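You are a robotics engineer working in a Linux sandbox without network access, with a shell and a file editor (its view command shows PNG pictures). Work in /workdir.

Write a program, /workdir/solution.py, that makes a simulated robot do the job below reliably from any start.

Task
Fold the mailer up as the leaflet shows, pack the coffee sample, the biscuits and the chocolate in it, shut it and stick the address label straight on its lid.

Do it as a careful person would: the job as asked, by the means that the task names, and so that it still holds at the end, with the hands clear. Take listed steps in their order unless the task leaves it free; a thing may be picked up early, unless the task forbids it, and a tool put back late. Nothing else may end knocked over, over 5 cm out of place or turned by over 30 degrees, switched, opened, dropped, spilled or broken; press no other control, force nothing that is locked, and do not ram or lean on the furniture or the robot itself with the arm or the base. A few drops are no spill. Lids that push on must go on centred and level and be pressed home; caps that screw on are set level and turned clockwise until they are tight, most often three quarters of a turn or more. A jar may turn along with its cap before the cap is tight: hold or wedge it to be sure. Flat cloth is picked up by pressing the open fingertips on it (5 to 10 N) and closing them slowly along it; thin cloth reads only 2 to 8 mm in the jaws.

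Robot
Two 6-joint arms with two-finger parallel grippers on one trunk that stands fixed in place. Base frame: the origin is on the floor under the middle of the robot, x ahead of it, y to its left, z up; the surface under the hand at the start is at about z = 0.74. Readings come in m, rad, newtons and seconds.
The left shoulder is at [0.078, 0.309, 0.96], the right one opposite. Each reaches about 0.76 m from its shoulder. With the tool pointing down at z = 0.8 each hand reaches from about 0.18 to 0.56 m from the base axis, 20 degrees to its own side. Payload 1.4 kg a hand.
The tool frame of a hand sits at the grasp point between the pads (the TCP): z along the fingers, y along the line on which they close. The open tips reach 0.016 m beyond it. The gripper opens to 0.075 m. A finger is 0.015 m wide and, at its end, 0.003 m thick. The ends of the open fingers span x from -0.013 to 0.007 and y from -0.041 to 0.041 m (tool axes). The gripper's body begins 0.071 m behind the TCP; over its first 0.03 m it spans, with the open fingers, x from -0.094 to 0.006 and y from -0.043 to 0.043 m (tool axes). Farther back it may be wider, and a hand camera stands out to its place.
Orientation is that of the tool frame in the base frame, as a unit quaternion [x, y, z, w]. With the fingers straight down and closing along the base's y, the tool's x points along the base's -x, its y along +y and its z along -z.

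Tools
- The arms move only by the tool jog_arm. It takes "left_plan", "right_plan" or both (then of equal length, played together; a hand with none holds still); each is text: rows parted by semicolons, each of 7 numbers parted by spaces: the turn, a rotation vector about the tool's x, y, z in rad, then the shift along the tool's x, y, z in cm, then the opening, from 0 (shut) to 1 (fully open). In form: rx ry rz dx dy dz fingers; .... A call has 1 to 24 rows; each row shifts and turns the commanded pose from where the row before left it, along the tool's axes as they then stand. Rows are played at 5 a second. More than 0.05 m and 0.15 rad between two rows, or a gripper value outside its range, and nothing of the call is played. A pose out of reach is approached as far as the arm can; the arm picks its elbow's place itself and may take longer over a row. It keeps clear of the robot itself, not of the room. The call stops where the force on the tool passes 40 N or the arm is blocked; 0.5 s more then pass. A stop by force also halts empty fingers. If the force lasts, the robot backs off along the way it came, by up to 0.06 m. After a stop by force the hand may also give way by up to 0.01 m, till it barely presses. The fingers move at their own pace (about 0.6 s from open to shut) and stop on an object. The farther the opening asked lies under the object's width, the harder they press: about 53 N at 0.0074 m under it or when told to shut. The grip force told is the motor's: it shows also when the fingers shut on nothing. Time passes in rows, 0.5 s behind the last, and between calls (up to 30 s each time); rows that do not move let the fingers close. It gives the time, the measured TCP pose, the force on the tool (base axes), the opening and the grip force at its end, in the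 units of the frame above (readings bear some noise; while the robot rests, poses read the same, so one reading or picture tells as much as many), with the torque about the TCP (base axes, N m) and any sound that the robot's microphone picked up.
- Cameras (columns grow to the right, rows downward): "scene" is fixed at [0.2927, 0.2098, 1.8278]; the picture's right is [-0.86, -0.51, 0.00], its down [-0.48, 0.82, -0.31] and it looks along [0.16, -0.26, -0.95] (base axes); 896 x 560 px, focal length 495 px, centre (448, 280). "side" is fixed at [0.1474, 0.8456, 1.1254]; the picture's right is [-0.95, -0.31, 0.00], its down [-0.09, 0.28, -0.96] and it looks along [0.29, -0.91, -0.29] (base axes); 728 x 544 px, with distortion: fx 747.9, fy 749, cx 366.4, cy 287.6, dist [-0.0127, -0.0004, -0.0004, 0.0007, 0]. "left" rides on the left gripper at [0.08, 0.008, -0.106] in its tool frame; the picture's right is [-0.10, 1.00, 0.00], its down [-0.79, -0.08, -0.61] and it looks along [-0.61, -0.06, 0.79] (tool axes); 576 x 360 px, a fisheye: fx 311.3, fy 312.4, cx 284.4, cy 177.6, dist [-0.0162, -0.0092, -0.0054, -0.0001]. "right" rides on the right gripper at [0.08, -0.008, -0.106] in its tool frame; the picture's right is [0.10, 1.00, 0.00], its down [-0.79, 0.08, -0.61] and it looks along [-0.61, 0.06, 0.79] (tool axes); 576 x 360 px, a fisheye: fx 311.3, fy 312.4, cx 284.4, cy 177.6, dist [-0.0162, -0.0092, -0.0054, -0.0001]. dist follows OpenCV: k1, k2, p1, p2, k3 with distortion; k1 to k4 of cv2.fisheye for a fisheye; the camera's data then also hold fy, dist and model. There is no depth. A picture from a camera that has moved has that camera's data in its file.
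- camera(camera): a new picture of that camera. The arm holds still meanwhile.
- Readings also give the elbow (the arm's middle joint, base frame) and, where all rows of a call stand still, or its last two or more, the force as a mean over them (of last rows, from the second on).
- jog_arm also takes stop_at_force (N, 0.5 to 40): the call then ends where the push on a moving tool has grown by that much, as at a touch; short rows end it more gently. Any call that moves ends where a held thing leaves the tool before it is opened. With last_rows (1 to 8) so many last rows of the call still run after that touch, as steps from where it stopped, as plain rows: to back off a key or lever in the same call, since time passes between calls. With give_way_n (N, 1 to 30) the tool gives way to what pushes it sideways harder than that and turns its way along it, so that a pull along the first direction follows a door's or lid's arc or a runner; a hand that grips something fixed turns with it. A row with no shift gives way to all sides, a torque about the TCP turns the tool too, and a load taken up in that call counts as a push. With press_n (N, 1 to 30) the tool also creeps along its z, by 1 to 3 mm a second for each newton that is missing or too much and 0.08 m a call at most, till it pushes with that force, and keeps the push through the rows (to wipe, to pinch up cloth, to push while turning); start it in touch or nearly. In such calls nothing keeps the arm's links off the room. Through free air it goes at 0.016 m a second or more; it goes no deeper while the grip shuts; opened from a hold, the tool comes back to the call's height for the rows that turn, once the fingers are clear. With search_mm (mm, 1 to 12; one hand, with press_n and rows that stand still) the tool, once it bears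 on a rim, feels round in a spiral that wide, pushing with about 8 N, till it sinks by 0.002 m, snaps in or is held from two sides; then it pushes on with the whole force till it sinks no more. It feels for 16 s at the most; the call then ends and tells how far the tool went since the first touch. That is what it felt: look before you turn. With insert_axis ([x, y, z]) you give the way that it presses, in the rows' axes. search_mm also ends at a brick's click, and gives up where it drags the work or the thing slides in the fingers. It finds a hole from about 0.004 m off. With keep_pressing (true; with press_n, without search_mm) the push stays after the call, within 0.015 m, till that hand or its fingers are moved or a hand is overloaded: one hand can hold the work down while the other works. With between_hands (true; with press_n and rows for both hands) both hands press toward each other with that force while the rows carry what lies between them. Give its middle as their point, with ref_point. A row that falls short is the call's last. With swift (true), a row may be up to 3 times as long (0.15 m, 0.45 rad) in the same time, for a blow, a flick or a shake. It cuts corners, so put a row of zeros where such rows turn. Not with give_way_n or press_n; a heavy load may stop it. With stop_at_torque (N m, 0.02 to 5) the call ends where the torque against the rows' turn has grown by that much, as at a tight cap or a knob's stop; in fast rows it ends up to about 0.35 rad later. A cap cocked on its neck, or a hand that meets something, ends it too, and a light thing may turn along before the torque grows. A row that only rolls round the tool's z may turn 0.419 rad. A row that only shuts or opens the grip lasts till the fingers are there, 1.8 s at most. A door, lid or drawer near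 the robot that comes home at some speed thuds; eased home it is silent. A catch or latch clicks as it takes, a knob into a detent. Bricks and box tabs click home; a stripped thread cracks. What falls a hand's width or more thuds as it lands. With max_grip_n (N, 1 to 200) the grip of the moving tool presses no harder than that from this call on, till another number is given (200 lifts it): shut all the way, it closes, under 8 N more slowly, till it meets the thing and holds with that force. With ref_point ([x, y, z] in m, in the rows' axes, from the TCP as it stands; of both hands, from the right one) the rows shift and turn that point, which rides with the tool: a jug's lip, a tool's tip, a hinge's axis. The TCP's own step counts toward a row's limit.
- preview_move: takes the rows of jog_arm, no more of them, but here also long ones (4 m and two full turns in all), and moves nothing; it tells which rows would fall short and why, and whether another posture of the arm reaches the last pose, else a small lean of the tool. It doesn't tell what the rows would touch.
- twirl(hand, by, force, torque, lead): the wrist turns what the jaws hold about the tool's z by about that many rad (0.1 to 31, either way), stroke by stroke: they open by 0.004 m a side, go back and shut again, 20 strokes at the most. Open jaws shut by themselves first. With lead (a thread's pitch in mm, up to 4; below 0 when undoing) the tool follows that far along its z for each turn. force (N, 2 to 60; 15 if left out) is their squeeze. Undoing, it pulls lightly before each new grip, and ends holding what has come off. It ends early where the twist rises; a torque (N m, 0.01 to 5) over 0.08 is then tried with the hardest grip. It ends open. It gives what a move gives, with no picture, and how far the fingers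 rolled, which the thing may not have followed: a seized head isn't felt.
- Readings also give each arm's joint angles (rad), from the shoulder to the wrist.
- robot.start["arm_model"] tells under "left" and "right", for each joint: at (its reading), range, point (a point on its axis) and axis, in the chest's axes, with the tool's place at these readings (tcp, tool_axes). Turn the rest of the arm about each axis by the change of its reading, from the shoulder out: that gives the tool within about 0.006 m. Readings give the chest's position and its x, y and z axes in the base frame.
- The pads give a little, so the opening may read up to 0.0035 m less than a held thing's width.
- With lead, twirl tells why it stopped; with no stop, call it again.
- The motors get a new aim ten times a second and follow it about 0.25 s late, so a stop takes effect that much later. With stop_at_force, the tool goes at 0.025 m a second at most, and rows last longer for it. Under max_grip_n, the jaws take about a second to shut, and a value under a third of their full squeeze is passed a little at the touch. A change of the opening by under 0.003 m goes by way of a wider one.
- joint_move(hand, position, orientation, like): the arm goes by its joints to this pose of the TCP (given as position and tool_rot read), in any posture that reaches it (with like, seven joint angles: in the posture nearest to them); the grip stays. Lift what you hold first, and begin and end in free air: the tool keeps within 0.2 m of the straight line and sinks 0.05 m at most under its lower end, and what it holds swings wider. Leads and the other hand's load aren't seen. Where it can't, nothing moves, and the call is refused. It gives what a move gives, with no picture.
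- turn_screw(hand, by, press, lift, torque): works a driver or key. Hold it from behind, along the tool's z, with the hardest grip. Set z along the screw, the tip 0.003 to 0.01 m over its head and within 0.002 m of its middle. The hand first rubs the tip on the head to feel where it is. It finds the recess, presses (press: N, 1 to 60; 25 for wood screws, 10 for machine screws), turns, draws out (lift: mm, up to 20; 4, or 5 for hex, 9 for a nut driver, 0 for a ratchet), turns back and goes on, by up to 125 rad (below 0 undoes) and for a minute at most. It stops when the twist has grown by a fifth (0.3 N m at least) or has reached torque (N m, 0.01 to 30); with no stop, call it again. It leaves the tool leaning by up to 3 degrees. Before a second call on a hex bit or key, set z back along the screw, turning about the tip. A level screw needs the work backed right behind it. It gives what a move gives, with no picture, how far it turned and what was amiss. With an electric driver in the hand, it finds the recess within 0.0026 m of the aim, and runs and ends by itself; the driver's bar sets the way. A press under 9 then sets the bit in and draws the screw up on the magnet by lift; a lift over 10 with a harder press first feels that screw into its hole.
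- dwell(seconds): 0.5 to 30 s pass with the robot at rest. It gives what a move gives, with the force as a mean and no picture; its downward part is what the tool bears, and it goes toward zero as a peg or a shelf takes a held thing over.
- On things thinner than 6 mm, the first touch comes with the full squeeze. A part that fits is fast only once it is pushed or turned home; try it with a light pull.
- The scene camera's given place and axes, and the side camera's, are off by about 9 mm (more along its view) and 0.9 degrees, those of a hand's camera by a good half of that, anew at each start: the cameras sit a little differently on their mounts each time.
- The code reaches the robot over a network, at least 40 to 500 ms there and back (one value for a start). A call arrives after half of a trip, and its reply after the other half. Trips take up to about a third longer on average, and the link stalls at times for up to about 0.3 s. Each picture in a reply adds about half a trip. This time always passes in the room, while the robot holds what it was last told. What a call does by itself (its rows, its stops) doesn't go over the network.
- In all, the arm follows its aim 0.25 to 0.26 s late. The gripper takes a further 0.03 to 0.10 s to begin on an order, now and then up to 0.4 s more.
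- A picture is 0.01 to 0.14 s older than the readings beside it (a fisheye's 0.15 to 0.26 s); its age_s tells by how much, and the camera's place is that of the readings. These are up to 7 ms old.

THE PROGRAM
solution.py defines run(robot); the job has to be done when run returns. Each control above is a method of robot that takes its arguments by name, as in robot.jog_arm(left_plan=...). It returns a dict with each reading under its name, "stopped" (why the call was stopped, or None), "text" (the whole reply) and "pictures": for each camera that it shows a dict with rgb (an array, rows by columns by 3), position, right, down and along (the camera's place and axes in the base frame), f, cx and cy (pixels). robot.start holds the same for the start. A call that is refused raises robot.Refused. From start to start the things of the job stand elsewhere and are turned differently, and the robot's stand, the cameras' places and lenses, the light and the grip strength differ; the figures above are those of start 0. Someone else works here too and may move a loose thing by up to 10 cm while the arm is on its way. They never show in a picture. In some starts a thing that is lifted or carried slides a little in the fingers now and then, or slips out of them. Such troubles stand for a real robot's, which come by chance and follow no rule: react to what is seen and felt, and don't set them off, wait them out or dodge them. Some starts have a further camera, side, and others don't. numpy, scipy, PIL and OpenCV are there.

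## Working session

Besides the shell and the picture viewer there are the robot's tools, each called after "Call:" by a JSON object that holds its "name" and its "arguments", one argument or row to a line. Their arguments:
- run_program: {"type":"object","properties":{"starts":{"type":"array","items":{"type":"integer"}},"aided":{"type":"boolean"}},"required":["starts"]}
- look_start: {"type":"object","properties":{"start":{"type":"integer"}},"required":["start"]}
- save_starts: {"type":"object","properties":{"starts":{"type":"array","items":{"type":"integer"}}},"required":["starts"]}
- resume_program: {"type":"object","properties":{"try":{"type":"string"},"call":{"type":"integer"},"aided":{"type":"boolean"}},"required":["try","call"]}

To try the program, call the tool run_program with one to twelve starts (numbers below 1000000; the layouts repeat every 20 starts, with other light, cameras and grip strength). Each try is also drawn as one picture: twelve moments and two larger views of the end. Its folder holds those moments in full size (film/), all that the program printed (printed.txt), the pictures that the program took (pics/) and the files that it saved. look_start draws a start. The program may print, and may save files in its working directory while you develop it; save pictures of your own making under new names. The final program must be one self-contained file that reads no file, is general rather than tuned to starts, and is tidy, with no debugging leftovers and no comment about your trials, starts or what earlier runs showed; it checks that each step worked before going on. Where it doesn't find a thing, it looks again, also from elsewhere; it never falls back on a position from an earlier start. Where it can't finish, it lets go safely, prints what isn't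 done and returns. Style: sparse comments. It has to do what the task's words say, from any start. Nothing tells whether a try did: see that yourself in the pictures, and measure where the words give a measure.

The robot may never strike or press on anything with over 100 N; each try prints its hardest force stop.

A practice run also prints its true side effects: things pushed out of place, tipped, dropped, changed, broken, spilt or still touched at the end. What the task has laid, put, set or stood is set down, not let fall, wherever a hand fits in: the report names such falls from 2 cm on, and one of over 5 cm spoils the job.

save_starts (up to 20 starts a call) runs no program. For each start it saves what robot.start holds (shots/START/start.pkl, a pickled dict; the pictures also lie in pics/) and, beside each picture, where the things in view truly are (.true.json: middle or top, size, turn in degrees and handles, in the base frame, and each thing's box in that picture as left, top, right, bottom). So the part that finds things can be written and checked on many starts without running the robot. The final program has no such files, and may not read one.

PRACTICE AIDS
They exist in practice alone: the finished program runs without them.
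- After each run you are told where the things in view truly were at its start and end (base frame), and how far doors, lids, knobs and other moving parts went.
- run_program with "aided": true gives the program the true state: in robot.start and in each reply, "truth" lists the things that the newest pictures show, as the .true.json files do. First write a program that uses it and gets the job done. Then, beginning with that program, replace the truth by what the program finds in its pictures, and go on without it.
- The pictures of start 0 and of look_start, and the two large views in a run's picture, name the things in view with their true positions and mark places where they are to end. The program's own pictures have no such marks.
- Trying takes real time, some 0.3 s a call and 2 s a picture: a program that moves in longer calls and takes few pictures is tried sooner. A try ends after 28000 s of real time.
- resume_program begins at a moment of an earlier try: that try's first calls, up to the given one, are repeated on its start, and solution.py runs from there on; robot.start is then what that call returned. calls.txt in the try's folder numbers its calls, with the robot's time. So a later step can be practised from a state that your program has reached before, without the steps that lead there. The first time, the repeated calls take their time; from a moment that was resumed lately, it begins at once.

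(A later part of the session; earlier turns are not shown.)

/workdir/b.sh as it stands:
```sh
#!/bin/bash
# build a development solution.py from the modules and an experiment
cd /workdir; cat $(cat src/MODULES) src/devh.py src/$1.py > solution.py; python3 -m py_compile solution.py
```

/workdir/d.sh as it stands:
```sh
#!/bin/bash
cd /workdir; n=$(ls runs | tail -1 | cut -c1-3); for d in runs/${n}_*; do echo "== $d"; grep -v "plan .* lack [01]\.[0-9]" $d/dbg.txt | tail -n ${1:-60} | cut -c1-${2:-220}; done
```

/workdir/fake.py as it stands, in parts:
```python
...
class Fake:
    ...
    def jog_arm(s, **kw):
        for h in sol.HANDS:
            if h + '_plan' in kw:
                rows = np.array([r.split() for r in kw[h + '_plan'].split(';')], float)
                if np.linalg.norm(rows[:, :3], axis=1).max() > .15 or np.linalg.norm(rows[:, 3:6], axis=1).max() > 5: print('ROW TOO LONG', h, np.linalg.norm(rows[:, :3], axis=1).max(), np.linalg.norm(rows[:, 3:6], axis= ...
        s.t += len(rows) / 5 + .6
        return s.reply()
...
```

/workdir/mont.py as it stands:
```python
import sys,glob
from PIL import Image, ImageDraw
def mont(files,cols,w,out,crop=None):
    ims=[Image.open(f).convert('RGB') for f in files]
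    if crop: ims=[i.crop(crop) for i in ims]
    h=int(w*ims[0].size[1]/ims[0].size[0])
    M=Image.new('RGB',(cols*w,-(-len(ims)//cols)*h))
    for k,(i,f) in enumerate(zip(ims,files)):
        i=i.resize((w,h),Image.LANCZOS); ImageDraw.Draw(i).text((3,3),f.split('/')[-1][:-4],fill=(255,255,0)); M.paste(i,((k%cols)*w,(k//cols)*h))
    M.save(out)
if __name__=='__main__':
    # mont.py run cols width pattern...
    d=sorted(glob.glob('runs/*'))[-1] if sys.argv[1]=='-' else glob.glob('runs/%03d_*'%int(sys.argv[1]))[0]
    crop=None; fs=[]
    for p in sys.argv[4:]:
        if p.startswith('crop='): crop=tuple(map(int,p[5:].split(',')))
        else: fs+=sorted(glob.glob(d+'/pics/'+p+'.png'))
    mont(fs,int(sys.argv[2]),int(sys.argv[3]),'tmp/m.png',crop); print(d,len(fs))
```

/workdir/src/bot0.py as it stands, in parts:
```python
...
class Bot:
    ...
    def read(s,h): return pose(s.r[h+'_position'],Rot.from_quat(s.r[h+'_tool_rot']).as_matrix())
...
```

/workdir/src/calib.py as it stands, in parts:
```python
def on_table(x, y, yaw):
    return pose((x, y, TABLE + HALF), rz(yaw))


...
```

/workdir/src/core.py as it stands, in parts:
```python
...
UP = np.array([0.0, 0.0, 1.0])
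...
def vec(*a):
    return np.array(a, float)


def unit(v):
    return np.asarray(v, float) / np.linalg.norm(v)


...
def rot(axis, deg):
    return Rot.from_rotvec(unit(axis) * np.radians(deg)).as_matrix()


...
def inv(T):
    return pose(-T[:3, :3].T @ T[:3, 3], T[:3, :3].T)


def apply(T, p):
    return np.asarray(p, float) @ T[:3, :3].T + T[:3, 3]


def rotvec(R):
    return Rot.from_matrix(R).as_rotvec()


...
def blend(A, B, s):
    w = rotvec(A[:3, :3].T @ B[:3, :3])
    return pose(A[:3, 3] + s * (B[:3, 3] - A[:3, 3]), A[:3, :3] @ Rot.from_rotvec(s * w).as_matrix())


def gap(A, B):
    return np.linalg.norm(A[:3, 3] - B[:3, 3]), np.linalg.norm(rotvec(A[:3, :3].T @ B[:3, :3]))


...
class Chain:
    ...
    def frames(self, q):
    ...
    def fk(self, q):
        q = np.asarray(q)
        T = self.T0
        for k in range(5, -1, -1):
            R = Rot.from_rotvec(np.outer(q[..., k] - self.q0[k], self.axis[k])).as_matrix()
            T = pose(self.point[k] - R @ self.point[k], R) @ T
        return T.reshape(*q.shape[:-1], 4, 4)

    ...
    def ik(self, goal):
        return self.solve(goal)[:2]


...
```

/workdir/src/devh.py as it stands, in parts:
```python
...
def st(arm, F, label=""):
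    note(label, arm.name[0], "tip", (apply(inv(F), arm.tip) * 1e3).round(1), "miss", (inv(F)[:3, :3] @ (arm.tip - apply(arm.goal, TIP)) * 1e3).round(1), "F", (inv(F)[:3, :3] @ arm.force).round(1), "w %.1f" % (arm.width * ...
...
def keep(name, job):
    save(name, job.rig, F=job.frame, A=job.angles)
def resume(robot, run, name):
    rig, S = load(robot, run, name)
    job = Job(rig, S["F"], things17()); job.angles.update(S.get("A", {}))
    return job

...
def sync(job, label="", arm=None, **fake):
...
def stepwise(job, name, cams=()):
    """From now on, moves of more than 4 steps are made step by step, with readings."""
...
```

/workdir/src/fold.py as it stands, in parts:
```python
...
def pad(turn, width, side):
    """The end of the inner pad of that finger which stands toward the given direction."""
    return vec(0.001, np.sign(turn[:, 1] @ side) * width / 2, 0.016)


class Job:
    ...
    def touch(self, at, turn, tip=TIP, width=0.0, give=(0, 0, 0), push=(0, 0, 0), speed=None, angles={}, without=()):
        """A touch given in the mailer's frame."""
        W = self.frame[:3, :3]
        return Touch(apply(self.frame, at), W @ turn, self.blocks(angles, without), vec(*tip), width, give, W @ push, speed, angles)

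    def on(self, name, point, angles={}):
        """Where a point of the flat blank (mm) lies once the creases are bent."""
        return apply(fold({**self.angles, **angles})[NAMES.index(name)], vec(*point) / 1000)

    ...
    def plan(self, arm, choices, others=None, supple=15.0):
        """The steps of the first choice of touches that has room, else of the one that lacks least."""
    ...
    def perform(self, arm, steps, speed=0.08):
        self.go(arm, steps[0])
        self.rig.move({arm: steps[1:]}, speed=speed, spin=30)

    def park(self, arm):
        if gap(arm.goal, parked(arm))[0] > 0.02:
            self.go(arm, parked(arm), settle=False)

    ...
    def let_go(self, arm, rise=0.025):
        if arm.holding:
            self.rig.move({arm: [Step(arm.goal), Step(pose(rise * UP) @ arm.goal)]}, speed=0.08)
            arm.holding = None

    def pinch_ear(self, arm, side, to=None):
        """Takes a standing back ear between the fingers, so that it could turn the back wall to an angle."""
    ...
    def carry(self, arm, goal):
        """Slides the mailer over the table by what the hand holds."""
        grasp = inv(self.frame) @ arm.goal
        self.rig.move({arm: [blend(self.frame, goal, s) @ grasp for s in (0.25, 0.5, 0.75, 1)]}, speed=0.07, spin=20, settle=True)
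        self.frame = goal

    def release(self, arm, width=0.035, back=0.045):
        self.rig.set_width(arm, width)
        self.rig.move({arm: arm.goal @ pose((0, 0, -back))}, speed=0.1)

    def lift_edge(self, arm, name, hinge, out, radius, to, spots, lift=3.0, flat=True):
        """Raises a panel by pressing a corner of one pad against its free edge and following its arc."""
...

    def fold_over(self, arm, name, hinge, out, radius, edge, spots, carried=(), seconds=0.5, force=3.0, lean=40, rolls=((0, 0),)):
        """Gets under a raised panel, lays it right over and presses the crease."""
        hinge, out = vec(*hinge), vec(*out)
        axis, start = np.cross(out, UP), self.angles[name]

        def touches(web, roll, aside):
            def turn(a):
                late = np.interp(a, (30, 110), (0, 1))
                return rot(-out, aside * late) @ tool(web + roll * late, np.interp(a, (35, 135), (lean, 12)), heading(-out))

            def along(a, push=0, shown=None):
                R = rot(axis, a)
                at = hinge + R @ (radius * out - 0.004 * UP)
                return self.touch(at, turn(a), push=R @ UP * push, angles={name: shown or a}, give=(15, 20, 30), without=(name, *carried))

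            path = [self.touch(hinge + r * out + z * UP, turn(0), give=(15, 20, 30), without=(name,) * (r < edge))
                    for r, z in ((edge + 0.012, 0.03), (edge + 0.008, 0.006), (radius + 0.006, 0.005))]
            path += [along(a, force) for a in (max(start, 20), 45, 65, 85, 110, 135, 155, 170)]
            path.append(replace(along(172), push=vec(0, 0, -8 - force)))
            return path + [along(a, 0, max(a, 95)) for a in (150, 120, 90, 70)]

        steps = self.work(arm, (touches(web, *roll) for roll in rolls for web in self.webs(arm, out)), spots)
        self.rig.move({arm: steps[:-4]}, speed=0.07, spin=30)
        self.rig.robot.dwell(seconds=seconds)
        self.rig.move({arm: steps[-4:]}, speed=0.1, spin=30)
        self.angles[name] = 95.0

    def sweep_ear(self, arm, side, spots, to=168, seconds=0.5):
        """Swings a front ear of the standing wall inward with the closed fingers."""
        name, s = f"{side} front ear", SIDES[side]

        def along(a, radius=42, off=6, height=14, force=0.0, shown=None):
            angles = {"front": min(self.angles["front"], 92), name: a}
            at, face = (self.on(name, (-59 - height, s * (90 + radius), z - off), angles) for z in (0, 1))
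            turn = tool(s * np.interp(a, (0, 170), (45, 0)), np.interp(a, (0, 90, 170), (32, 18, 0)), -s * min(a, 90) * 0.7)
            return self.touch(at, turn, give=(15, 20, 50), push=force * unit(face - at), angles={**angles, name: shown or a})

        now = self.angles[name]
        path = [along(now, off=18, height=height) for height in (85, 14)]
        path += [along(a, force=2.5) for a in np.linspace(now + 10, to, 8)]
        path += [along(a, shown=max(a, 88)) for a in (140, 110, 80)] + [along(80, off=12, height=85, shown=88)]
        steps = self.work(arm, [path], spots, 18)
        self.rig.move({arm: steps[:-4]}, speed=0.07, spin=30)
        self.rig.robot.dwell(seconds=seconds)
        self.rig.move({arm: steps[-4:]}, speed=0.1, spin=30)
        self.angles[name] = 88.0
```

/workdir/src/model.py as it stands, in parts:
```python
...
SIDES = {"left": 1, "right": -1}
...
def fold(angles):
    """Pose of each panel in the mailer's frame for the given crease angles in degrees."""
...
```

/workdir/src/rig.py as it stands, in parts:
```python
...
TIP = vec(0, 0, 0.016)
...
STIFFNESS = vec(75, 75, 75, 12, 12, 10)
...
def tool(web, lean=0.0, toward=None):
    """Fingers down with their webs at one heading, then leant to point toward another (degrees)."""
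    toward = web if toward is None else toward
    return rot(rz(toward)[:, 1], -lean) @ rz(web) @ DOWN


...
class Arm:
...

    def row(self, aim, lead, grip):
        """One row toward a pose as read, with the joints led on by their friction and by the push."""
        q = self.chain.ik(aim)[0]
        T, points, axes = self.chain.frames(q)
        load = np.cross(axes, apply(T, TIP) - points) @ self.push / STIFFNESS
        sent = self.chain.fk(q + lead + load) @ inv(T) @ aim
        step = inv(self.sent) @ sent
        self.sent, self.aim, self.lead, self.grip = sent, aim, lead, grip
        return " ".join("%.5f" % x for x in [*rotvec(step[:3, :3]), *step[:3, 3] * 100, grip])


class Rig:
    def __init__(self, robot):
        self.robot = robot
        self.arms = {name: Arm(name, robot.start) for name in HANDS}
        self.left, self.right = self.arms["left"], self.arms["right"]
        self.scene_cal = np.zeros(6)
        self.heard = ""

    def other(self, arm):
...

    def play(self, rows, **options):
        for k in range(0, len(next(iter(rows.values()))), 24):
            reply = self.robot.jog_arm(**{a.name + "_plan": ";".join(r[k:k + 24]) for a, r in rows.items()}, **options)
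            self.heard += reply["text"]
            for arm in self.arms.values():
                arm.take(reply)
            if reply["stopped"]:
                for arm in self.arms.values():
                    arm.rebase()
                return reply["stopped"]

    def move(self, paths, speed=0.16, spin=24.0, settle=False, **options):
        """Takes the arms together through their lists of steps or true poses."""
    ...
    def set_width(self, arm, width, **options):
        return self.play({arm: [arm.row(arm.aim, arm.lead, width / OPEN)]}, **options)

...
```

```bash
cd /workdir; ./d.sh 60 170; python3 mont.py - 6 300 '*side' crop=200,200,600,460
```

```text
== runs/040_start17
[196] front [0.402, -0.045, 0.741] 1.000 0 back=41 front=81 Lbackear=90 Lfrontear=-20 Rbackear=90 Rfrontear=-20
[199] CHECKPOINT front
[211] 0 [80.9, -19.7, -19.7] [0.402, -0.045, 0.741] -89.0 t0 r tip [ -92.6 -124.2    7.5] miss [-0.6 -0.7 -1.4] F [-0.6  0.4  3. ] w 0.1
[214] 1 [81.1, 0.6, -19.7] [0.402, -0.045, 0.741] -89.0 t0 r tip [ -66.5 -129.8   16.5] miss [7.6 0.6 4.8] F [-0.7  0.4  3. ] w 0.1
[217] 2 [82.0, 29.9, -19.7] [0.402, -0.045, 0.741] -89.0 t0 r tip [ -45.6 -126.    20.3] miss [10.2  6.1  5.6] F [-4.1 -0.3  0.9] w 0.1
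[220] 3 [86.8, 42.2, -19.7] [0.402, -0.045, 0.741] -89.0 t0 r tip [ -35.6 -120.8   19.5] miss [2.9 4.9 2.1] F [-6.6 -0.4  0.8] w 0.1
[223] 4 [86.7, 65.9, -19.7] [0.402, -0.045, 0.741] -89.0 t0 r tip [ -26.6 -108.8   20.3] miss [-1.   3.5  0.8] F [-5.7 -1.9  0.5] w 0.1
[226] 5 [84.3, 96.7, -19.7] [0.402, -0.045, 0.741] -89.0 t0 r tip [-23.3 -89.8  21.4] miss [-3.7  4.8  0.9] F [-6.  -3.3  0.4] w 0.1
[229] 6 [83.1, 126.6, -19.7] [0.402, -0.045, 0.741] -89.0 t0 r tip [-26.8 -71.7  20.7] miss [-5.1  4.4  0.5] F [-5.9 -3.   2.1] w 0.1
[232] 7 [74.9, 153.1, -19.7] [0.402, -0.045, 0.741] -89.0 t0 r tip [-38.3 -56.5  18.8] miss [-7.   3.8  0.2] F [-4.  -2.3  0.8] w 0.1
[235] 8 [74.6, 172.0, -19.7] [0.402, -0.045, 0.741] -89.0 t0 r tip [-50.6 -48.8  17.1] miss [-3.8  1.4  1. ] F [-2.8 -2.9  0.8] w 0.1
[240] ear [0.402, -0.045, 0.741] 1.000 0 back=41 front=75 Lbackear=90 Lfrontear=-20 Rbackear=90 Rfrontear=97
[257] 0 [74.6, 96.6, -19.6] [0.402, -0.045, 0.741] -89.0 t0 l tip [-95.7 125.7   3.5] miss [-3.   2.2 -1.7] F [0.6 2.4 3. ] w 0.0
[260] 1 [75.9, 96.6, -2.7] [0.402, -0.045, 0.741] -89.0 t0 l tip [-69.6 130.6  13.5] miss [5.6 0.2 3.5] F [-0.5  0.3  1.8] w 0.0
[263] 2 [79.1, 96.6, 26.4] [0.403, -0.045, 0.742] -89.0 t0 l tip [-48.  127.5  22. ] miss [ 9.3 -4.6  7. ] F [-2.4 -0.4 -4.5] w 0.0
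[266] 3 [83.4, 96.6, 41.9] [0.403, -0.045, 0.742] -89.0 t0 l tip [-36.8 121.2  22.9] miss [ 3.7 -4.4  3.3] F [-3.7  1.2 -1.5] w 0.0
[269] 4 [83.1, 96.6, 62.4] [0.403, -0.045, 0.741] -89.0 t0 l tip [-29.  111.2  24.2] miss [-1.1 -1.1  1.1] F [-6.4  3.7  1. ] w 0.0
[272] 5 [82.1, 96.6, 91.5] [0.403, -0.045, 0.741] -89.0 t0 l tip [-24.6  92.4  25.5] miss [-2.5 -2.2  0.8] F [-5.4  4.7  1.4] w 0.0
[275] 6 [81.6, 96.6, 125.4] [0.403, -0.045, 0.741] -89.0 t0 l tip [-28.9  72.7  25.2] miss [-4.8 -3.4  1.1] F [-3.6  4.3  1.3] w 0.0
[278] 7 [73.0, 96.6, 153.4] [0.402, -0.045, 0.741] -89.0 t0 l tip [-40.8  57.4  21.8] miss [-7.3 -2.8  0.2] F [-3.2  4.5  0.8] w 0.0
[281] 8 [65.3, 96.6, 172.0] [0.402, -0.045, 0.741] -89.0 t0 l tip [-53.3  50.6  18.5] miss [-4.7  0.4  1.1] F [-4.6  5.6  1.4] w 0.0
[286] ear [0.402, -0.045, 0.741] 1.000 0 back=35 front=66 Lbackear=90 Lfrontear=97 Rbackear=89 Rfrontear=97
[292] end [0.402, -0.045, 0.742] 1.000 0 Rbackear=90 Rfrontear=97
[292] CHECKPOINT fears
runs/040_start17 23
```

```bash
cd /workdir; cat >> src/fold.py <<'EOF'

    def side_touches(self, side, u, lean):
        """Raises a side with closed fingers, rolls its inner wall over with one finger and squeezes it home."""
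        s, parts = SIDES[side], [f"{side} {part}" for part in ("outer", "top", "inner")]
        inward, start, bent = vec(0, -s, 0), self.angles[parts[0]], self.angles[parts[1]] + self.angles[parts[2]]

        def at(outer, roll, radius, off, aside=0, width=0.0, force=0.0, give=(10, 12, 0), free=False):
            angles = dict(zip(parts, (outer, roll / 2, roll / 2)))
            p, face = (self.on(parts[2], (u, s * (171.3 + radius), z - off), angles) for z in (0, 1))
            turn = rot((1, 0, 0), -s * aside) @ tool(0, lean)
            tip = pad(turn, width, inward)
            return self.touch(p, turn, tip, width, give, force * unit(face - p), angles=angles, without=() if free else parts)

        wide = (12, 20, 20)
        path = [at(start, bent, 85, -15, 15, give=wide, free=True), at(start, bent, 72, 18, 25, give=wide)]
        path += [at(a, bent, 42, 7, aside, give=wide) for a, aside in ((start + 8, 28), (60, 20), (78, 10), (91, 0))]
        path += [at(91, roll, 45, 4, 0, width, 1.5) for roll, width in ((35, 0.0), (55, 0.03), (75, 0.06), (95, 0.062))]
        for roll, radius, width in ((115, 47, 0.057), (135, 50, 0.05), (152, 50, 0.038), (168, 48, 0.025), (180, 46, 0.014)):
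            path.append(at(90, roll, radius, 2, 0, width, 2, give=(0, 10, 0)))
        return path
EOF
cat > src/x2.py <<'EOF'
def main(robot):
    job=resume(robot,'040_start17','fears'); rig=job.rig
    L,R=rig.left,rig.right
    job.angles.update({'front':66,'back':36,'left front ear':97,'right front ear':97})
    job.pinch_ear(L,'left')
    job.carry(L,on_table(0.335,-0.035,0)); job.release(L); job.park(L)
    sync(job,'carried',L)
    job.lift_edge(R,'right outer',(0,-0.0932,0),(0,-1,0),0.146,65,[(0.0,v,0.05) for v in (0.0,0.02)],lift=1.0)
    sync(job,'lifted',R,right_outer=30)
    job.park(R); job.let_go(L)
    if not FAKE: keep('lifted',job)
    if job.angles['right outer']<10: return
    steps=job.pinch_ear(L,'left',87); rig.move({L:steps},speed=.05,spin=20); job.angles['back']=87
    sync(job,'back',L)
    steps=job.plan(R,[job.side_touches('right',u,lean) for u,lean in ((-15,20),(-10,25))])
    stepwise(job,['right outer','right top','right inner','front','back'],('side',))
    job.perform(R,steps)
    rig.set_width(R,0); st(R,job.frame,'squeezed')
    sync(job,'rolled',R)
    job.release(R,0.04,0.07); job.release(L,0.03,0.06)
    job.park(R); job.park(L)
    sync(job,'end',R)
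    if not FAKE: keep('right',job)
EOF
./b.sh x2; python3 fake.py 2>&1 | grep -v "^ *File\|^Trace" | tail -32
```

```text
  plan left lack 0.0  choice 0
  pinched 0.000
  plan right lack 0.0  choice 6
  plan left lack 0.0  choice 0
  plan left lack 0.2 left front ear choice 0
  pinched 0.000
  plan right lack 1.4 right front ear choice 0
squeezed r tip [-14.  -91.2  25.4] miss [ 0. -0.  0.] F [0. 0. 0.] w 0.0
robot time 80 s, cpu 5 s
```

Call:
{"name": "resume_program", "arguments": {
  "try": "040_start17",
  "call": 292,
  "aided": true
}}

```text
start 17: the program ran to its end; ended at 641 s after 115 calls; force stops 0; side effects: none; picture: runs/041_start17/film.png
truly, at the start (base frame, m): mailer middle [0.341, -0.033, 0.741], turned -101.0 degrees; coffee sample middle [0.593, 0.288, 0.756], turned 88.0 degrees; mailer inside top [0.345, -0.034, 0.743], turned -101.0 degrees; biscuits middle [0.499, 0.302, 0.756], turned 79.0 degrees; chocolate middle [0.407, 0.305, 0.756], turned 87.0 degrees; address label middle [0.436, -0.362, 0.815], turned -101.0 degrees; mailer right outer wall middle [0.317, -0.16, 0.741], turned to -0.0 degrees (shut 90.0, open 0.0); mailer right wall top middle [0.309, -0.198, 0.741], turned to 0.0 degrees (shut 90.0, open 0.0); mailer right front ear middle [0.228, -0.13, 0.741], turned to -0.0 degrees (shut 90.0, open 0.0); mailer right back ear middle [0.41, -0.165, 0.741], turned to 0.0 degrees (shut 90.0, open 0.0); mailer front wall middle [0.249, -0.015, 0.741], turned to 0.0 degrees (shut 90.0, open 0.0); mailer back wall middle [0.434, -0.051, 0.741], turned to -0.0 degrees (shut 90.0, open 0.0); mailer right inner wall middle [0.302, -0.235, 0.741], turned to 0.0 degrees (shut 90.0, open 0.0); mailer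 right lid wing middle [0.504, -0.176, 0.741], turned to 0.0 degrees (shut 90.0, open 0.0); mailer left outer wall middle [0.366, 0.093, 0.741], turned to -0.0 degrees (shut 90.0, open 0.0); mailer lid middle [0.525, -0.069, 0.741], turned to -0.0 degrees (shut 90.0, open 0.0)
truly, at the end (base frame, m): mailer middle [0.356, -0.03, 0.741], turned -88.0 degrees; coffee sample middle [0.593, 0.288, 0.756], turned 88.0 degrees; mailer inside top [0.36, -0.03, 0.743], turned -88.0 degrees; biscuits middle [0.499, 0.302, 0.756], turned 79.0 degrees; chocolate middle [0.407, 0.305, 0.756], turned 87.0 degrees; address label middle [0.436, -0.362, 0.815], turned -101.0 degrees; label feeder middle [0.476, -0.37, 0.777], turned -101.0 degrees; mailer right wall top middle [0.36, -0.169, 0.8], turned to 31.5 degrees (shut 90.0, open 0.0); mailer right inner wall middle [0.359, -0.14, 0.822], turned to 65.0 degrees (shut 90.0, open 0.0); mailer right outer wall middle [0.359, -0.146, 0.769], turned to 50.7 degrees (shut 90.0, open 0.0); mailer right front ear middle [0.31, -0.124, 0.783], turned to 85.4 degrees (shut 90.0, open 0.0); gift goods board middle [0.499, 0.298, 0.744], turned 84.0 degrees; green t-shirt middle [0.503, 0.583, 0.784]; mailer left inner wall middle [0.351, 0.176, 0.742], turned to -0.0 degrees (shut 90.0, open 0.0); mailer right back ear middle [0.426, -0.121, 0.784], turned to 83.5 degrees (shut 90.0, open 0.0); mailer left wall top middle [0.352, 0.138, 0.742], turned to -0.0 degrees (shut 90.0, open 0.0)
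truly, parts that move: mailer right outer wall turns from 90 (shut) to 0 (open) degrees: -0 at the start, -0 to 90.4 on the way, 50.7 at the end; mailer right wall top turns from 90 (shut) to 0 (open) degrees: 0 at the start, 0 to 61 on the way, 31.5 at the end; mailer right front ear turns from 90 (shut) to 0 (open) degrees: -0 at the start, -34.7 to 172 on the way, 85.4 at the end; mailer right back ear turns from 90 (shut) to 0 (open) degrees: 0 at the start, 0 to 90.7 on the way, 83.5 at the end; mailer front wall turns from 90 (shut) to 0 (open) degrees: 0 at the start, 0 to 149.2 on the way, 66.1 at the end; mailer back wall turns from 90 (shut) to 0 (open) degrees: -0 at the start, -0 to 88.2 on the way, 40.8 at the end; mailer right inner wall turns from 90 (shut) to 0 (open) degrees: 0 at the start, 0 to 111.2 on the way, 65 at the end; mailer right lid wing turns from 90 (shut) to 0 (open) degrees: 0 at the start, -1 to 0.2 on the way, -1 at the end
```

```bash
cd /workdir; ./d.sh 60 190; python3 mont.py - 5 360 '*side' crop=230,160,650,460
```

```text
== runs/041_start17
[303]   pinched 0.002
[314] carried [0.353, -0.036, 0.741] 1.000 0 Rbackear=90 Rfrontear=96
[330] lifted [0.353, -0.036, 0.741] 1.000 0 back=38 front=66 Lbackear=90 Lfrontear=97 Rbackear=90 Rfrontear=96 Router=20
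[332] CHECKPOINT lifted
[343]   pinched 0.002
[347] back [0.356, -0.037, 0.742] 2.000 0 back=87 front=66 Lbackear=89 Lfrontear=96 Rbackear=90
[355] 0 [19.8, 0.1, 0.3, None, 87.5] [0.356, -0.037, 0.742] -88.0 t0 r tip [ -11.2 -239.6   34.9] miss [-2.1  1.1  0.1] F [0.3 0.9 2.7] w 0.0
[358] 1 [24.9, 0.1, 0.3, None, 88.0] [0.358, -0.03, 0.741] -87.0 t0 r tip [  -6.1 -214.2   51.6] miss [  3.  -11.4   1.1] F [ 1.6 -7.2 -0.4] w 0.0
[361] 2 [48.9, 8.0, 7.6, None, 88.1] [0.359, -0.028, 0.741] -87.0 t0 r tip [  -0.5 -163.5  106. ] miss [ 8.6 -4.3  4.9] F [ 2.3 -2.3 -0.9] w 0.0
[364] 3 [65.2, 8.8, 8.1, None, 88.1] [0.359, -0.028, 0.741] -87.0 t0 r tip [  -1.2 -127.9  121.5] miss [ 7.9 -3.1  5. ] F [-0.6 -3.1  2. ] w 0.0
[367] 4 [78.6, 9.2, 8.6, None, 88.1] [0.359, -0.028, 0.741] -87.0 t0 r tip [ -0.2 -98.9 125.2] miss [ 8.9 -1.1  4.5] F [-1.9 -3.5 -0.3] w 0.0
[370] 5 [None, 14.1, 12.1, None, 88.1] [0.359, -0.028, 0.741] -87.0 t0 r tip [ -4.6 -66.7 117.4] miss [ 4.5 -0.2  0.5] F [-0.8 -4.1 -0.9] w 0.0
[373] 6 [90.4, 32.1, 13.6, None, 88.1] [0.355, -0.026, 0.741] -90.0 t0 r tip [ -8.8 -68.7 107.1] miss [ 0.3 -0.1  1. ] F [-1.8 -2.7  4.2] w 29.8
[376] 7 [90.3, 55.0, 13.4, None, None] [0.354, -0.026, 0.741] -90.0 t0 r tip [ -9.6 -72.4  92.3] miss [-0.5  2.5  0.6] F [-0.4  0.6  4.5] w 59.8
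[379] 8 [89.4, 61.0, 28.3, None, None] [0.354, -0.026, 0.741] -90.0 t0 r tip [-10.4 -68.9  78.3] miss [-1.3  3.6  2.9] F [ 0.1 -1.2  4.8] w 62.1
[382] 9 [90.3, 43.8, 75.5, None, None] [0.354, -0.026, 0.741] -90.0 t0 r tip [ -9.9 -72.   59.7] miss [-0.8  0.3  2.5] F [-1.5 -0.8  5.3] w 56.9
[385] 10 [88.3, 39.3, 89.2, None, 88.2] [0.354, -0.026, 0.741] -90.0 t0 r tip [ -2.1 -64.9  47. ] miss [ 7.  10.1  6.8] F [0.3 2.3 5.1] w 50.1
[388] 11 [89.0, 31.7, 102.8, None, 88.2] [0.354, -0.026, 0.741] -90.0 t0 r tip [ -1.6 -67.4  45.2] miss [ 7.5 12.8 15.2] F [-2.8  2.5 13.7] w 40.1
[391] 12 [89.4, 26.7, 110.3, None, 88.2] [0.356, -0.027, 0.741] -89.0 t0 r tip [  0.6 -70.3  45. ] miss [ 9.7 16.5 19.3] F [-4.9  1.3 17.8] w 34.3
[394] 13 [89.4, 26.0, 110.6, None, 88.2] [0.358, -0.028, 0.741] -88.0 t0 r tip [  4.9 -71.8  45.4] miss [13.9 19.4 19.9] F [-6.8  0.4 12.3] w 34.4
[395] squeezed r tip [  5.  -72.   45.4] miss [14.  19.2 20. ] F [-7.2  1.1 12.2] w 33.5
[398] rolled [0.358, -0.028, 0.741] 2.000 0 back=88 Lbackear=91 Lfrontear=96 Rbackear=91 Rfrontear=89 Rinner=111 Router=89 Rtop=26
[400] STOPPED stopped in row 4 (right hand): the held thing left the tool; the commanded pose is now the measured one
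[407] end [0.356, -0.03, 0.741] 2.000 0 Rbackear=84 Rfrontear=85 Rinner=65 Router=51 Rtop=32
[407] CHECKPOINT right
runs/041_start17 20
```

View /workdir/tmp/m.png

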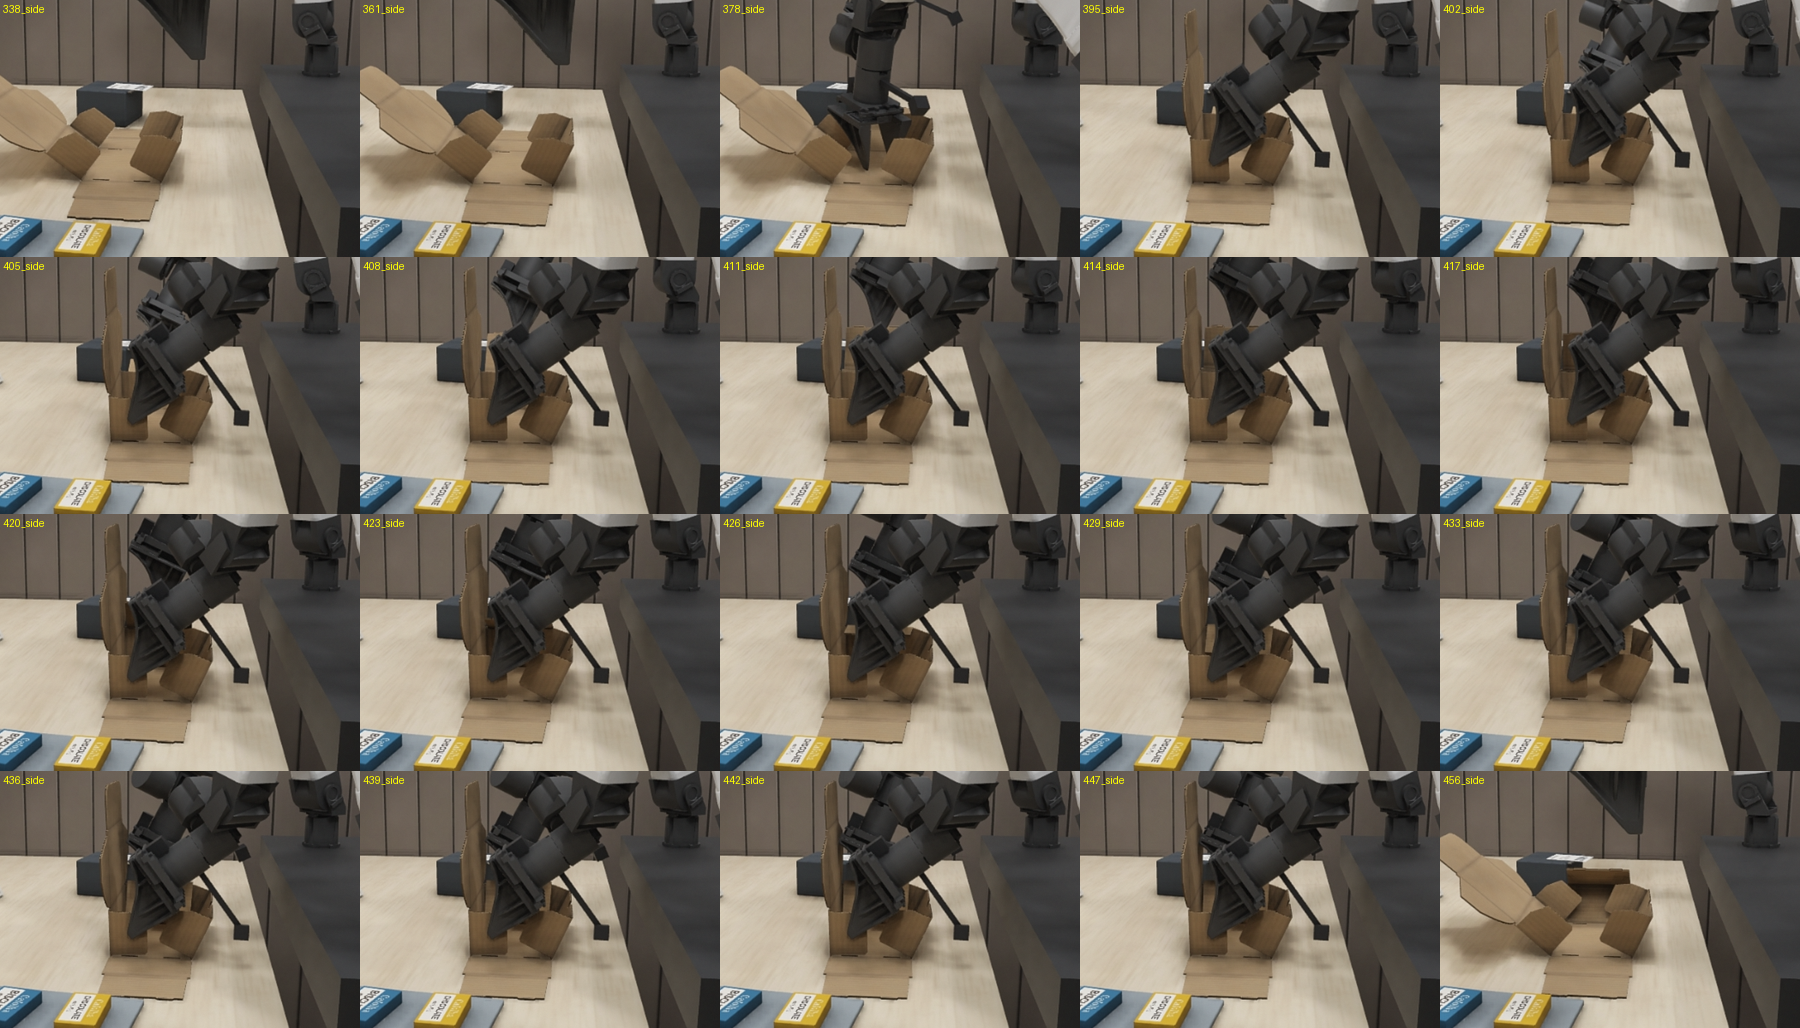

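```bash
cd /workdir; ls runs/041_start17/pics | grep right.png | tail -8 | tr '\n' ' '; python3 mont.py - 3 576 $(ls runs/041_start17/pics | grep right.png | tail -8 | head -6 | sed 's/.png//'); cp tmp/m.png tmp/m2.png
```

```text
427_right.png 430_right.png 434_right.png 437_right.png 440_right.png 443_right.png 446_right.png 455_right.png runs/041_start17 6
```

View /workdir/tmp/m2.png

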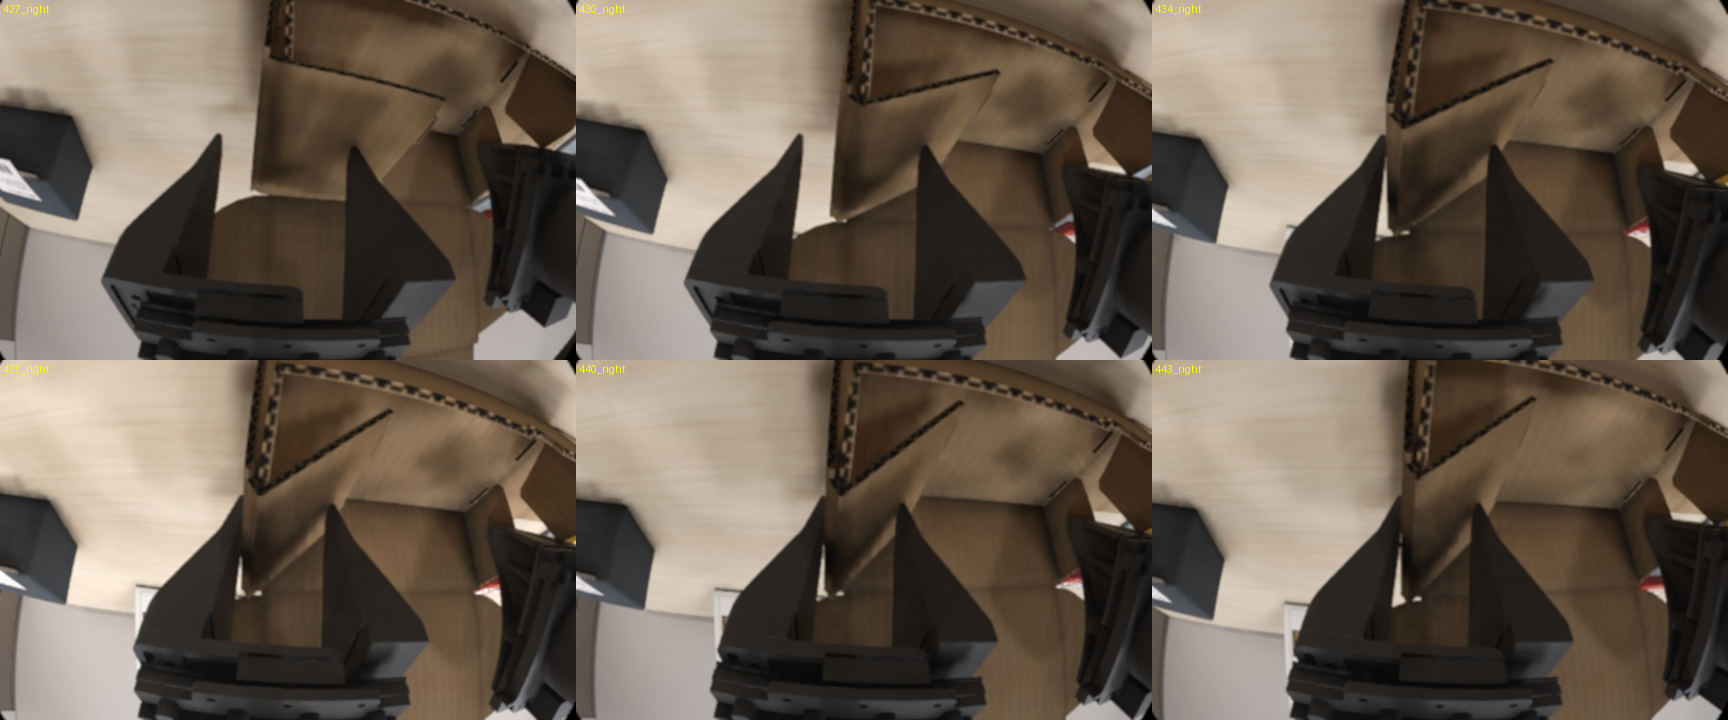

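```bash
cd /workdir; python3 - <<'EOF'
s=open('src/fold.py').read()
s=s.replace("""            path += [along(a, force) for a in (max(start, 20), 45, 65, 85, 110, 135, 155, 170)]
            path.append(replace(along(172), push=vec(0, 0, -8 - force)))
""","""            path += [along(a, force) for a in (max(start, 20), 45, 65, 85, 110)]
            path += [replace(along(a), push=self.frame[:3, :3] @ (-force * out - down * UP)) for a, down in ((130, 1), (150, 3), (165, 6), (172, press))]
""").replace("force=3.0, lean=40,","force=3.0, press=10, lean=40,")
open('src/fold.py','w').write(s)
EOF
cat > src/x2.py <<'EOF'
def main(robot):
    job=resume(robot,'039_start17','lift'); rig=job.rig
    L,R=rig.left,rig.right
    A=[(0.026,v,0.06) for v in (0.033,0.04,0.025)]
    stepwise(job,['front','right front ear'],('side',))
    job.fold_over(R,'front',(-0.059,-0.05,0),(-1,0,0),0.053,0.07,A,force=3,press=18,seconds=3,lean=35,rolls=((-90,15),))
    del rig.move
    sync(job,'front',R,front=95)
    if not FAKE: keep('front',job)
    if job.angles['front']<80: return
    for arm,s in ((R,-1),(L,1)):
        job.sweep_ear(arm,arm.name,[(u,-s*v,0.06) for u in (0.01,0.025) for v in (0.035,0.045)],to=160)
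        sync(job,'ear',arm)
    job.park(R); job.park(L)
    if not FAKE: keep('fears',job)
EOF
./b.sh x2; python3 fake.py 2>&1 | grep -v "^ *File\|^Trace" | tail -32
```

```text
  plan right lack 0.0  choice 0
  plan left lack 1.8 other arm choice 2
  plan right lack 0.0  choice 0
  plan left lack 0.0  choice 0
  plan right lack 0.0  choice 0
robot time 75 s, cpu 14 s
```

Call:
{"name": "resume_program", "arguments": {
  "try": "039_start17",
  "call": 176,
  "aided": true
}}

```text
start 17: the program ran to its end; ended at 401 s after 59 calls; force stops 0; side effects: gift box is still touched; gift box right front ear is still touched; gift box right back ear is still touched; picture: runs/042_start17/film.png
truly, at the start (base frame, m): mailer middle [0.341, -0.033, 0.741], turned -101.0 degrees; coffee sample middle [0.593, 0.288, 0.756], turned 88.0 degrees; mailer inside top [0.345, -0.034, 0.743], turned -101.0 degrees; biscuits middle [0.499, 0.302, 0.756], turned 79.0 degrees; chocolate middle [0.407, 0.305, 0.756], turned 87.0 degrees; address label middle [0.436, -0.362, 0.815], turned -101.0 degrees; mailer right outer wall middle [0.317, -0.16, 0.741], turned to -0.0 degrees (shut 90.0, open 0.0); mailer right wall top middle [0.309, -0.198, 0.741], turned to 0.0 degrees (shut 90.0, open 0.0); mailer right front ear middle [0.228, -0.13, 0.741], turned to -0.0 degrees (shut 90.0, open 0.0); mailer right back ear middle [0.41, -0.165, 0.741], turned to 0.0 degrees (shut 90.0, open 0.0); mailer front wall middle [0.249, -0.015, 0.741], turned to 0.0 degrees (shut 90.0, open 0.0); mailer back wall middle [0.434, -0.051, 0.741], turned to -0.0 degrees (shut 90.0, open 0.0); mailer right inner wall middle [0.302, -0.235, 0.741], turned to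 0.0 degrees (shut 90.0, open 0.0); mailer right lid wing middle [0.504, -0.176, 0.741], turned to 0.0 degrees (shut 90.0, open 0.0); mailer left outer wall middle [0.366, 0.093, 0.741], turned to -0.0 degrees (shut 90.0, open 0.0); mailer lid middle [0.525, -0.069, 0.741], turned to -0.0 degrees (shut 90.0, open 0.0)
truly, at the end (base frame, m): mailer middle [0.402, -0.045, 0.741], turned -89.0 degrees; coffee sample middle [0.593, 0.288, 0.756], turned 88.0 degrees; mailer inside top [0.406, -0.045, 0.743], turned -89.0 degrees; biscuits middle [0.499, 0.302, 0.756], turned 79.0 degrees; chocolate middle [0.407, 0.305, 0.756], turned 87.0 degrees; address label middle [0.436, -0.362, 0.815], turned -101.0 degrees; mailer right front ear middle [0.347, -0.11, 0.776], turned to 172.0 degrees (shut 90.0, open 0.0); mailer front wall middle [0.342, -0.046, 0.777], turned to 86.9 degrees (shut 90.0, open 0.0); mailer left back ear middle [0.467, 0.047, 0.784], turned to 89.7 degrees (shut 90.0, open 0.0); mailer back wall middle [0.488, -0.043, 0.765], turned to 41.2 degrees (shut 90.0, open 0.0); mailer right outer wall middle [0.406, -0.174, 0.741], turned to 0.0 degrees (shut 90.0, open 0.0); mailer left outer wall middle [0.399, 0.084, 0.742], turned to 0.0 degrees (shut 90.0, open 0.0); mailer right back ear middle [0.472, -0.132, 0.784], turned to 91.0 degrees (shut 90.0, open 0.0); mailer right wall top middle [0.407, -0.213, 0.742], turned to 0.3 degrees (shut 90.0, open 0.0); mailer left front ear middle [0.321, 0.062, 0.775], turned to -43.5 degrees (shut 90.0, open 0.0); mailer left wall top middle [0.398, 0.123, 0.742], turned to -0.0 degrees (shut 90.0, open 0.0)
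truly, parts that move: mailer right outer wall turns from 90 (shut) to 0 (open) degrees: -0 at the start, -0 to -0 on the way, 0 at the end; mailer right wall top turns from 90 (shut) to 0 (open) degrees: 0 at the start, 0 to 0.3 on the way, 0.3 at the end; mailer right front ear turns from 90 (shut) to 0 (open) degrees: -0 at the start, -78.8 to 172 on the way, 172 at the end; mailer right back ear turns from 90 (shut) to 0 (open) degrees: 0 at the start, 0 to 91 on the way, 91 at the end; mailer front wall turns from 90 (shut) to 0 (open) degrees: 0 at the start, 0 to 161.6 on the way, 86.9 at the end; mailer back wall turns from 90 (shut) to 0 (open) degrees: -0 at the start, -0 to 41.3 on the way, 41.2 at the end; mailer right inner wall turns from 90 (shut) to 0 (open) degrees: 0 at the start, 0 to 0 on the way, 0 at the end; mailer right lid wing turns from 90 (shut) to 0 (open) degrees: 0 at the start, 0 to 0 on the way, 0 at the end
CRASH
```

```bash
cd /workdir; ./d.sh 60 190; python3 mont.py - 5 360 '*side' crop=230,200,560,420
```

```text
== runs/042_start17
[192] 0 [18.6, 0.0] [0.402, -0.045, 0.741] -89.0 t0 r tip [-137.8  -49.8    7.4] miss [-0.8  0.2  1.4] F [ 0.1 -0.2  2.3] w 0.0
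[195] 1 [17.2, 0.0] [0.402, -0.045, 0.741] -89.0 t0 r tip [-121.3  -51.6    4.1] miss [-3.3 -1.6 -0.9] F [-1.   0.7  2.2] w 0.0
[198] 2 [26.6, 0.0] [0.402, -0.045, 0.741] -89.0 t0 r tip [-115.   -53.6   15.5] miss [-4.8 -3.6  1.1] F [-4.8 -0.7 -3. ] w 0.0
[201] 3 [49.5, 0.0] [0.402, -0.045, 0.741] -89.0 t0 r tip [-101.2  -50.9   34.1] miss [-1.9 -0.9 -0.6] F [-2.3  1.1 -4. ] w 0.0
[204] 4 [74.6, 0.0] [0.402, -0.045, 0.741] -89.0 t0 r tip [-81.1 -44.8  49.1] miss [3.9 5.2 2.7] F [-3.7  0.6 -4.8] w 0.0
[207] 5 [93.5, 0.0] [0.402, -0.045, 0.741] -89.0 t0 r tip [-61.7 -40.9  57.3] miss [6.  9.1 4.9] F [-6.9 -1.5 -0.7] w 0.0
[210] 6 [114.5, 0.0] [0.402, -0.045, 0.741] -89.0 t0 r tip [-41.4 -48.2  52.3] miss [3.2 1.8 1.1] F [-5.3 -0.2  2.8] w 0.0
[213] 7 [131.2, 0.0] [0.402, -0.045, 0.741] -89.0 t0 r tip [-27.7 -49.   43.6] miss [0.3 1.  0.4] F [-9.8 -1.2  2.4] w 0.0
[216] 8 [139.7, -9.5] [0.402, -0.045, 0.741] -89.0 t0 r tip [-21.4 -48.8  37.2] miss [-6.3  1.2  7.3] F [-9.5 -2.4  7.5] w 0.0
[219] 9 [148.4, -30.9] [0.402, -0.045, 0.741] -89.0 t0 r tip [-17.1 -48.7  30.9] miss [-8.3  1.3 13.3] F [-10.4  -5.3  17.2] w 0.0
[222] 10 [161.5, -78.0] [0.402, -0.045, 0.741] -89.0 t0 r tip [-11.8 -49.3  15.7] miss [-4.7  0.7  4.3] F [-3.4 -0.6 22.6] w 0.0
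[227] front [0.402, -0.045, 0.741] 1.000 0 back=41 front=95 Lbackear=90 Lfrontear=-44 Rbackear=90 Rfrontear=-44
[227] CHECKPOINT front
[234] Traceback (most recent call last):
  File "solution.py", line 1148, in run
    try: main(Link(robot))
         ~~~~^^^^^^^^^^^^^
  File "solution.py", line 1216, in main
    job.sweep_ear(arm,arm.name,[(u,-s*v,0.06) for u in (0.01,0.025) for v in (0.035,0.045)],to=160)
    ~~~~~~~~~~~~~^^^^^^^^^^^^^^^^^^^^^^^^^^^^^^^^^^^^^^^^^^^^^^^^^^^^^^^^^^^^^^^^^^^^^^^^^^^^^^^^^^
  File "solution.py", line 1080, in sweep_ear
    self.rig.move({arm: steps[-4:]}, speed=0.1, spin=30)
    ~~~~~~~~~~~~~^^^^^^^^^^^^^^^^^^^^^^^^^^^^^^^^^^^^^^^
  File "solution.py", line 496, in move
    stopped = self.play(rows, **options)
  File "solution.py", line 464, in play
    reply = self.robot.jog_arm(**{a.name + "_plan": ";".join(r[k:k + 24]) for a, r in rows.items()}, **options)
  File "solution.py", line 1114, in call
    r = getattr(s.r, name)(**kw); Link.n += 1
           ~~~~~~~~~~~~^^
Refused: row 1 steps farther than a row can; nothing moved

runs/042_start17 13
```

```bash
cd /workdir; python3 - <<'EOF'
s=open('src/rig.py').read()
a=s.index("    def row(self"); b=s.index("class Rig:")
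s=s[:a]+'''    def row(self, aim, lead, grip):
        """The command for a pose as read, with the joints led on by their friction and by the push."""
        q = self.chain.ik(aim)[0]
        T, points, axes = self.chain.frames(q)
        load = np.cross(axes, apply(T, TIP) - points) @ self.push / STIFFNESS
        self.aim, self.lead, self.grip = aim, lead, grip
        return self.chain.fk(q + lead + load) @ inv(T) @ aim, grip


'''+s[b:]
a=s.index("    def play(self"); b=s.index("            self.heard +=")
s=s[:a]+'''    def play(self, commands, **options):
        rows = {a: [] for a in commands}
        for together in zip(*commands.values()):
            gaps = np.array([gap(a.sent, T) for a, (T, _) in zip(commands, together)])
            for parts in range(int((gaps / (0.048, 0.145)).max()) + 1, 0, -1):
                for a, (T, grip) in zip(commands, together):
                    last, a.sent = a.sent, blend(a.sent, T, 1 / parts)
                    step = inv(last) @ a.sent
                    rows[a].append(" ".join("%.5f" % x for x in [*rotvec(step[:3, :3]), *step[:3, 3] * 100, grip]))
        for k in range(0, len(next(iter(rows.values()))), 24):
            reply = self.robot.jog_arm(**{a.name + "_plan": ";".join(r[k:k + 24]) for a, r in rows.items()}, **options)
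'''+s[b:]
open('src/rig.py','w').write(s)
s=open('src/fold.py').read()
s=s.replace("along(a, force=2.5) for a in np.linspace(now + 10, to, 8)","along(a, force=2) for a in np.linspace(now + 10, to, 9)")
open('src/fold.py','w').write(s)
EOF
cat > src/x2.py <<'EOF'
def main(robot):
    job=resume(robot,'042_start17','front'); rig=job.rig
    L,R=rig.left,rig.right
    for arm,s in ((R,-1),(L,1)):
        job.sweep_ear(arm,arm.name,[(u,-s*v,0.06) for u in (0.01,0.025) for v in (0.035,0.045)],to=153)
        sync(job,'ear',arm)
    job.park(R); job.park(L)
    if not FAKE: keep('fears',job)
    job.pinch_ear(L,'left')
    job.carry(L,on_table(0.335,-0.035,0)); job.release(L); job.park(L)
    sync(job,'carried',L)
    job.lift_edge(R,'right outer',(0,-0.0932,0),(0,-1,0),0.146,70,[(0.0,v,0.05) for v in (0.0,0.02)],lift=1.2)
    sync(job,'lifted',R,right_outer=25)
    job.park(R); job.let_go(L)
    if not FAKE: keep('lifted',job)
    if job.angles['right outer']<10: return
    steps=job.pinch_ear(L,'left',87); rig.move({L:steps},speed=.05,spin=20); job.angles['back']=87
    sync(job,'back',L)
    if not FAKE: keep('held',job)
    steps=job.plan(R,[job.side_touches('right',u,lean) for u,lean in ((-12,20),(-8,25))])
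    stepwise(job,['right outer','right top','right inner','front'],())
    job.perform(R,steps)
    del rig.move
    rig.set_width(R,0); st(R,job.frame,'squeezed')
    sync(job,'rolled',R)
    job.release(R,0.04,0.07); job.release(L,0.03,0.06)
    job.park(R); job.park(L)
    sync(job,'end',R)
    if not FAKE: keep('right',job)
EOF
./b.sh x2; python3 fake.py 2>&1 | grep -v "^ *File\|^Trace" | tail -32
```

```text
  plan right lack 0.0  choice 0
  plan left lack 1.9 left front ear choice 0
  plan right lack 0.0  choice 0
  plan left lack 0.0  choice 0
  pinched 0.000
  plan right lack 0.0  choice 6
  plan left lack 0.0  choice 0
  plan left lack 0.0  choice 0
  pinched 0.000
  plan right lack 0.0  choice 0
squeezed r tip [-11.1 -91.2  25.4] miss [-0.  0. -0.] F [0. 0. 0.] w 0.0
robot time 129 s, cpu 16 s
```

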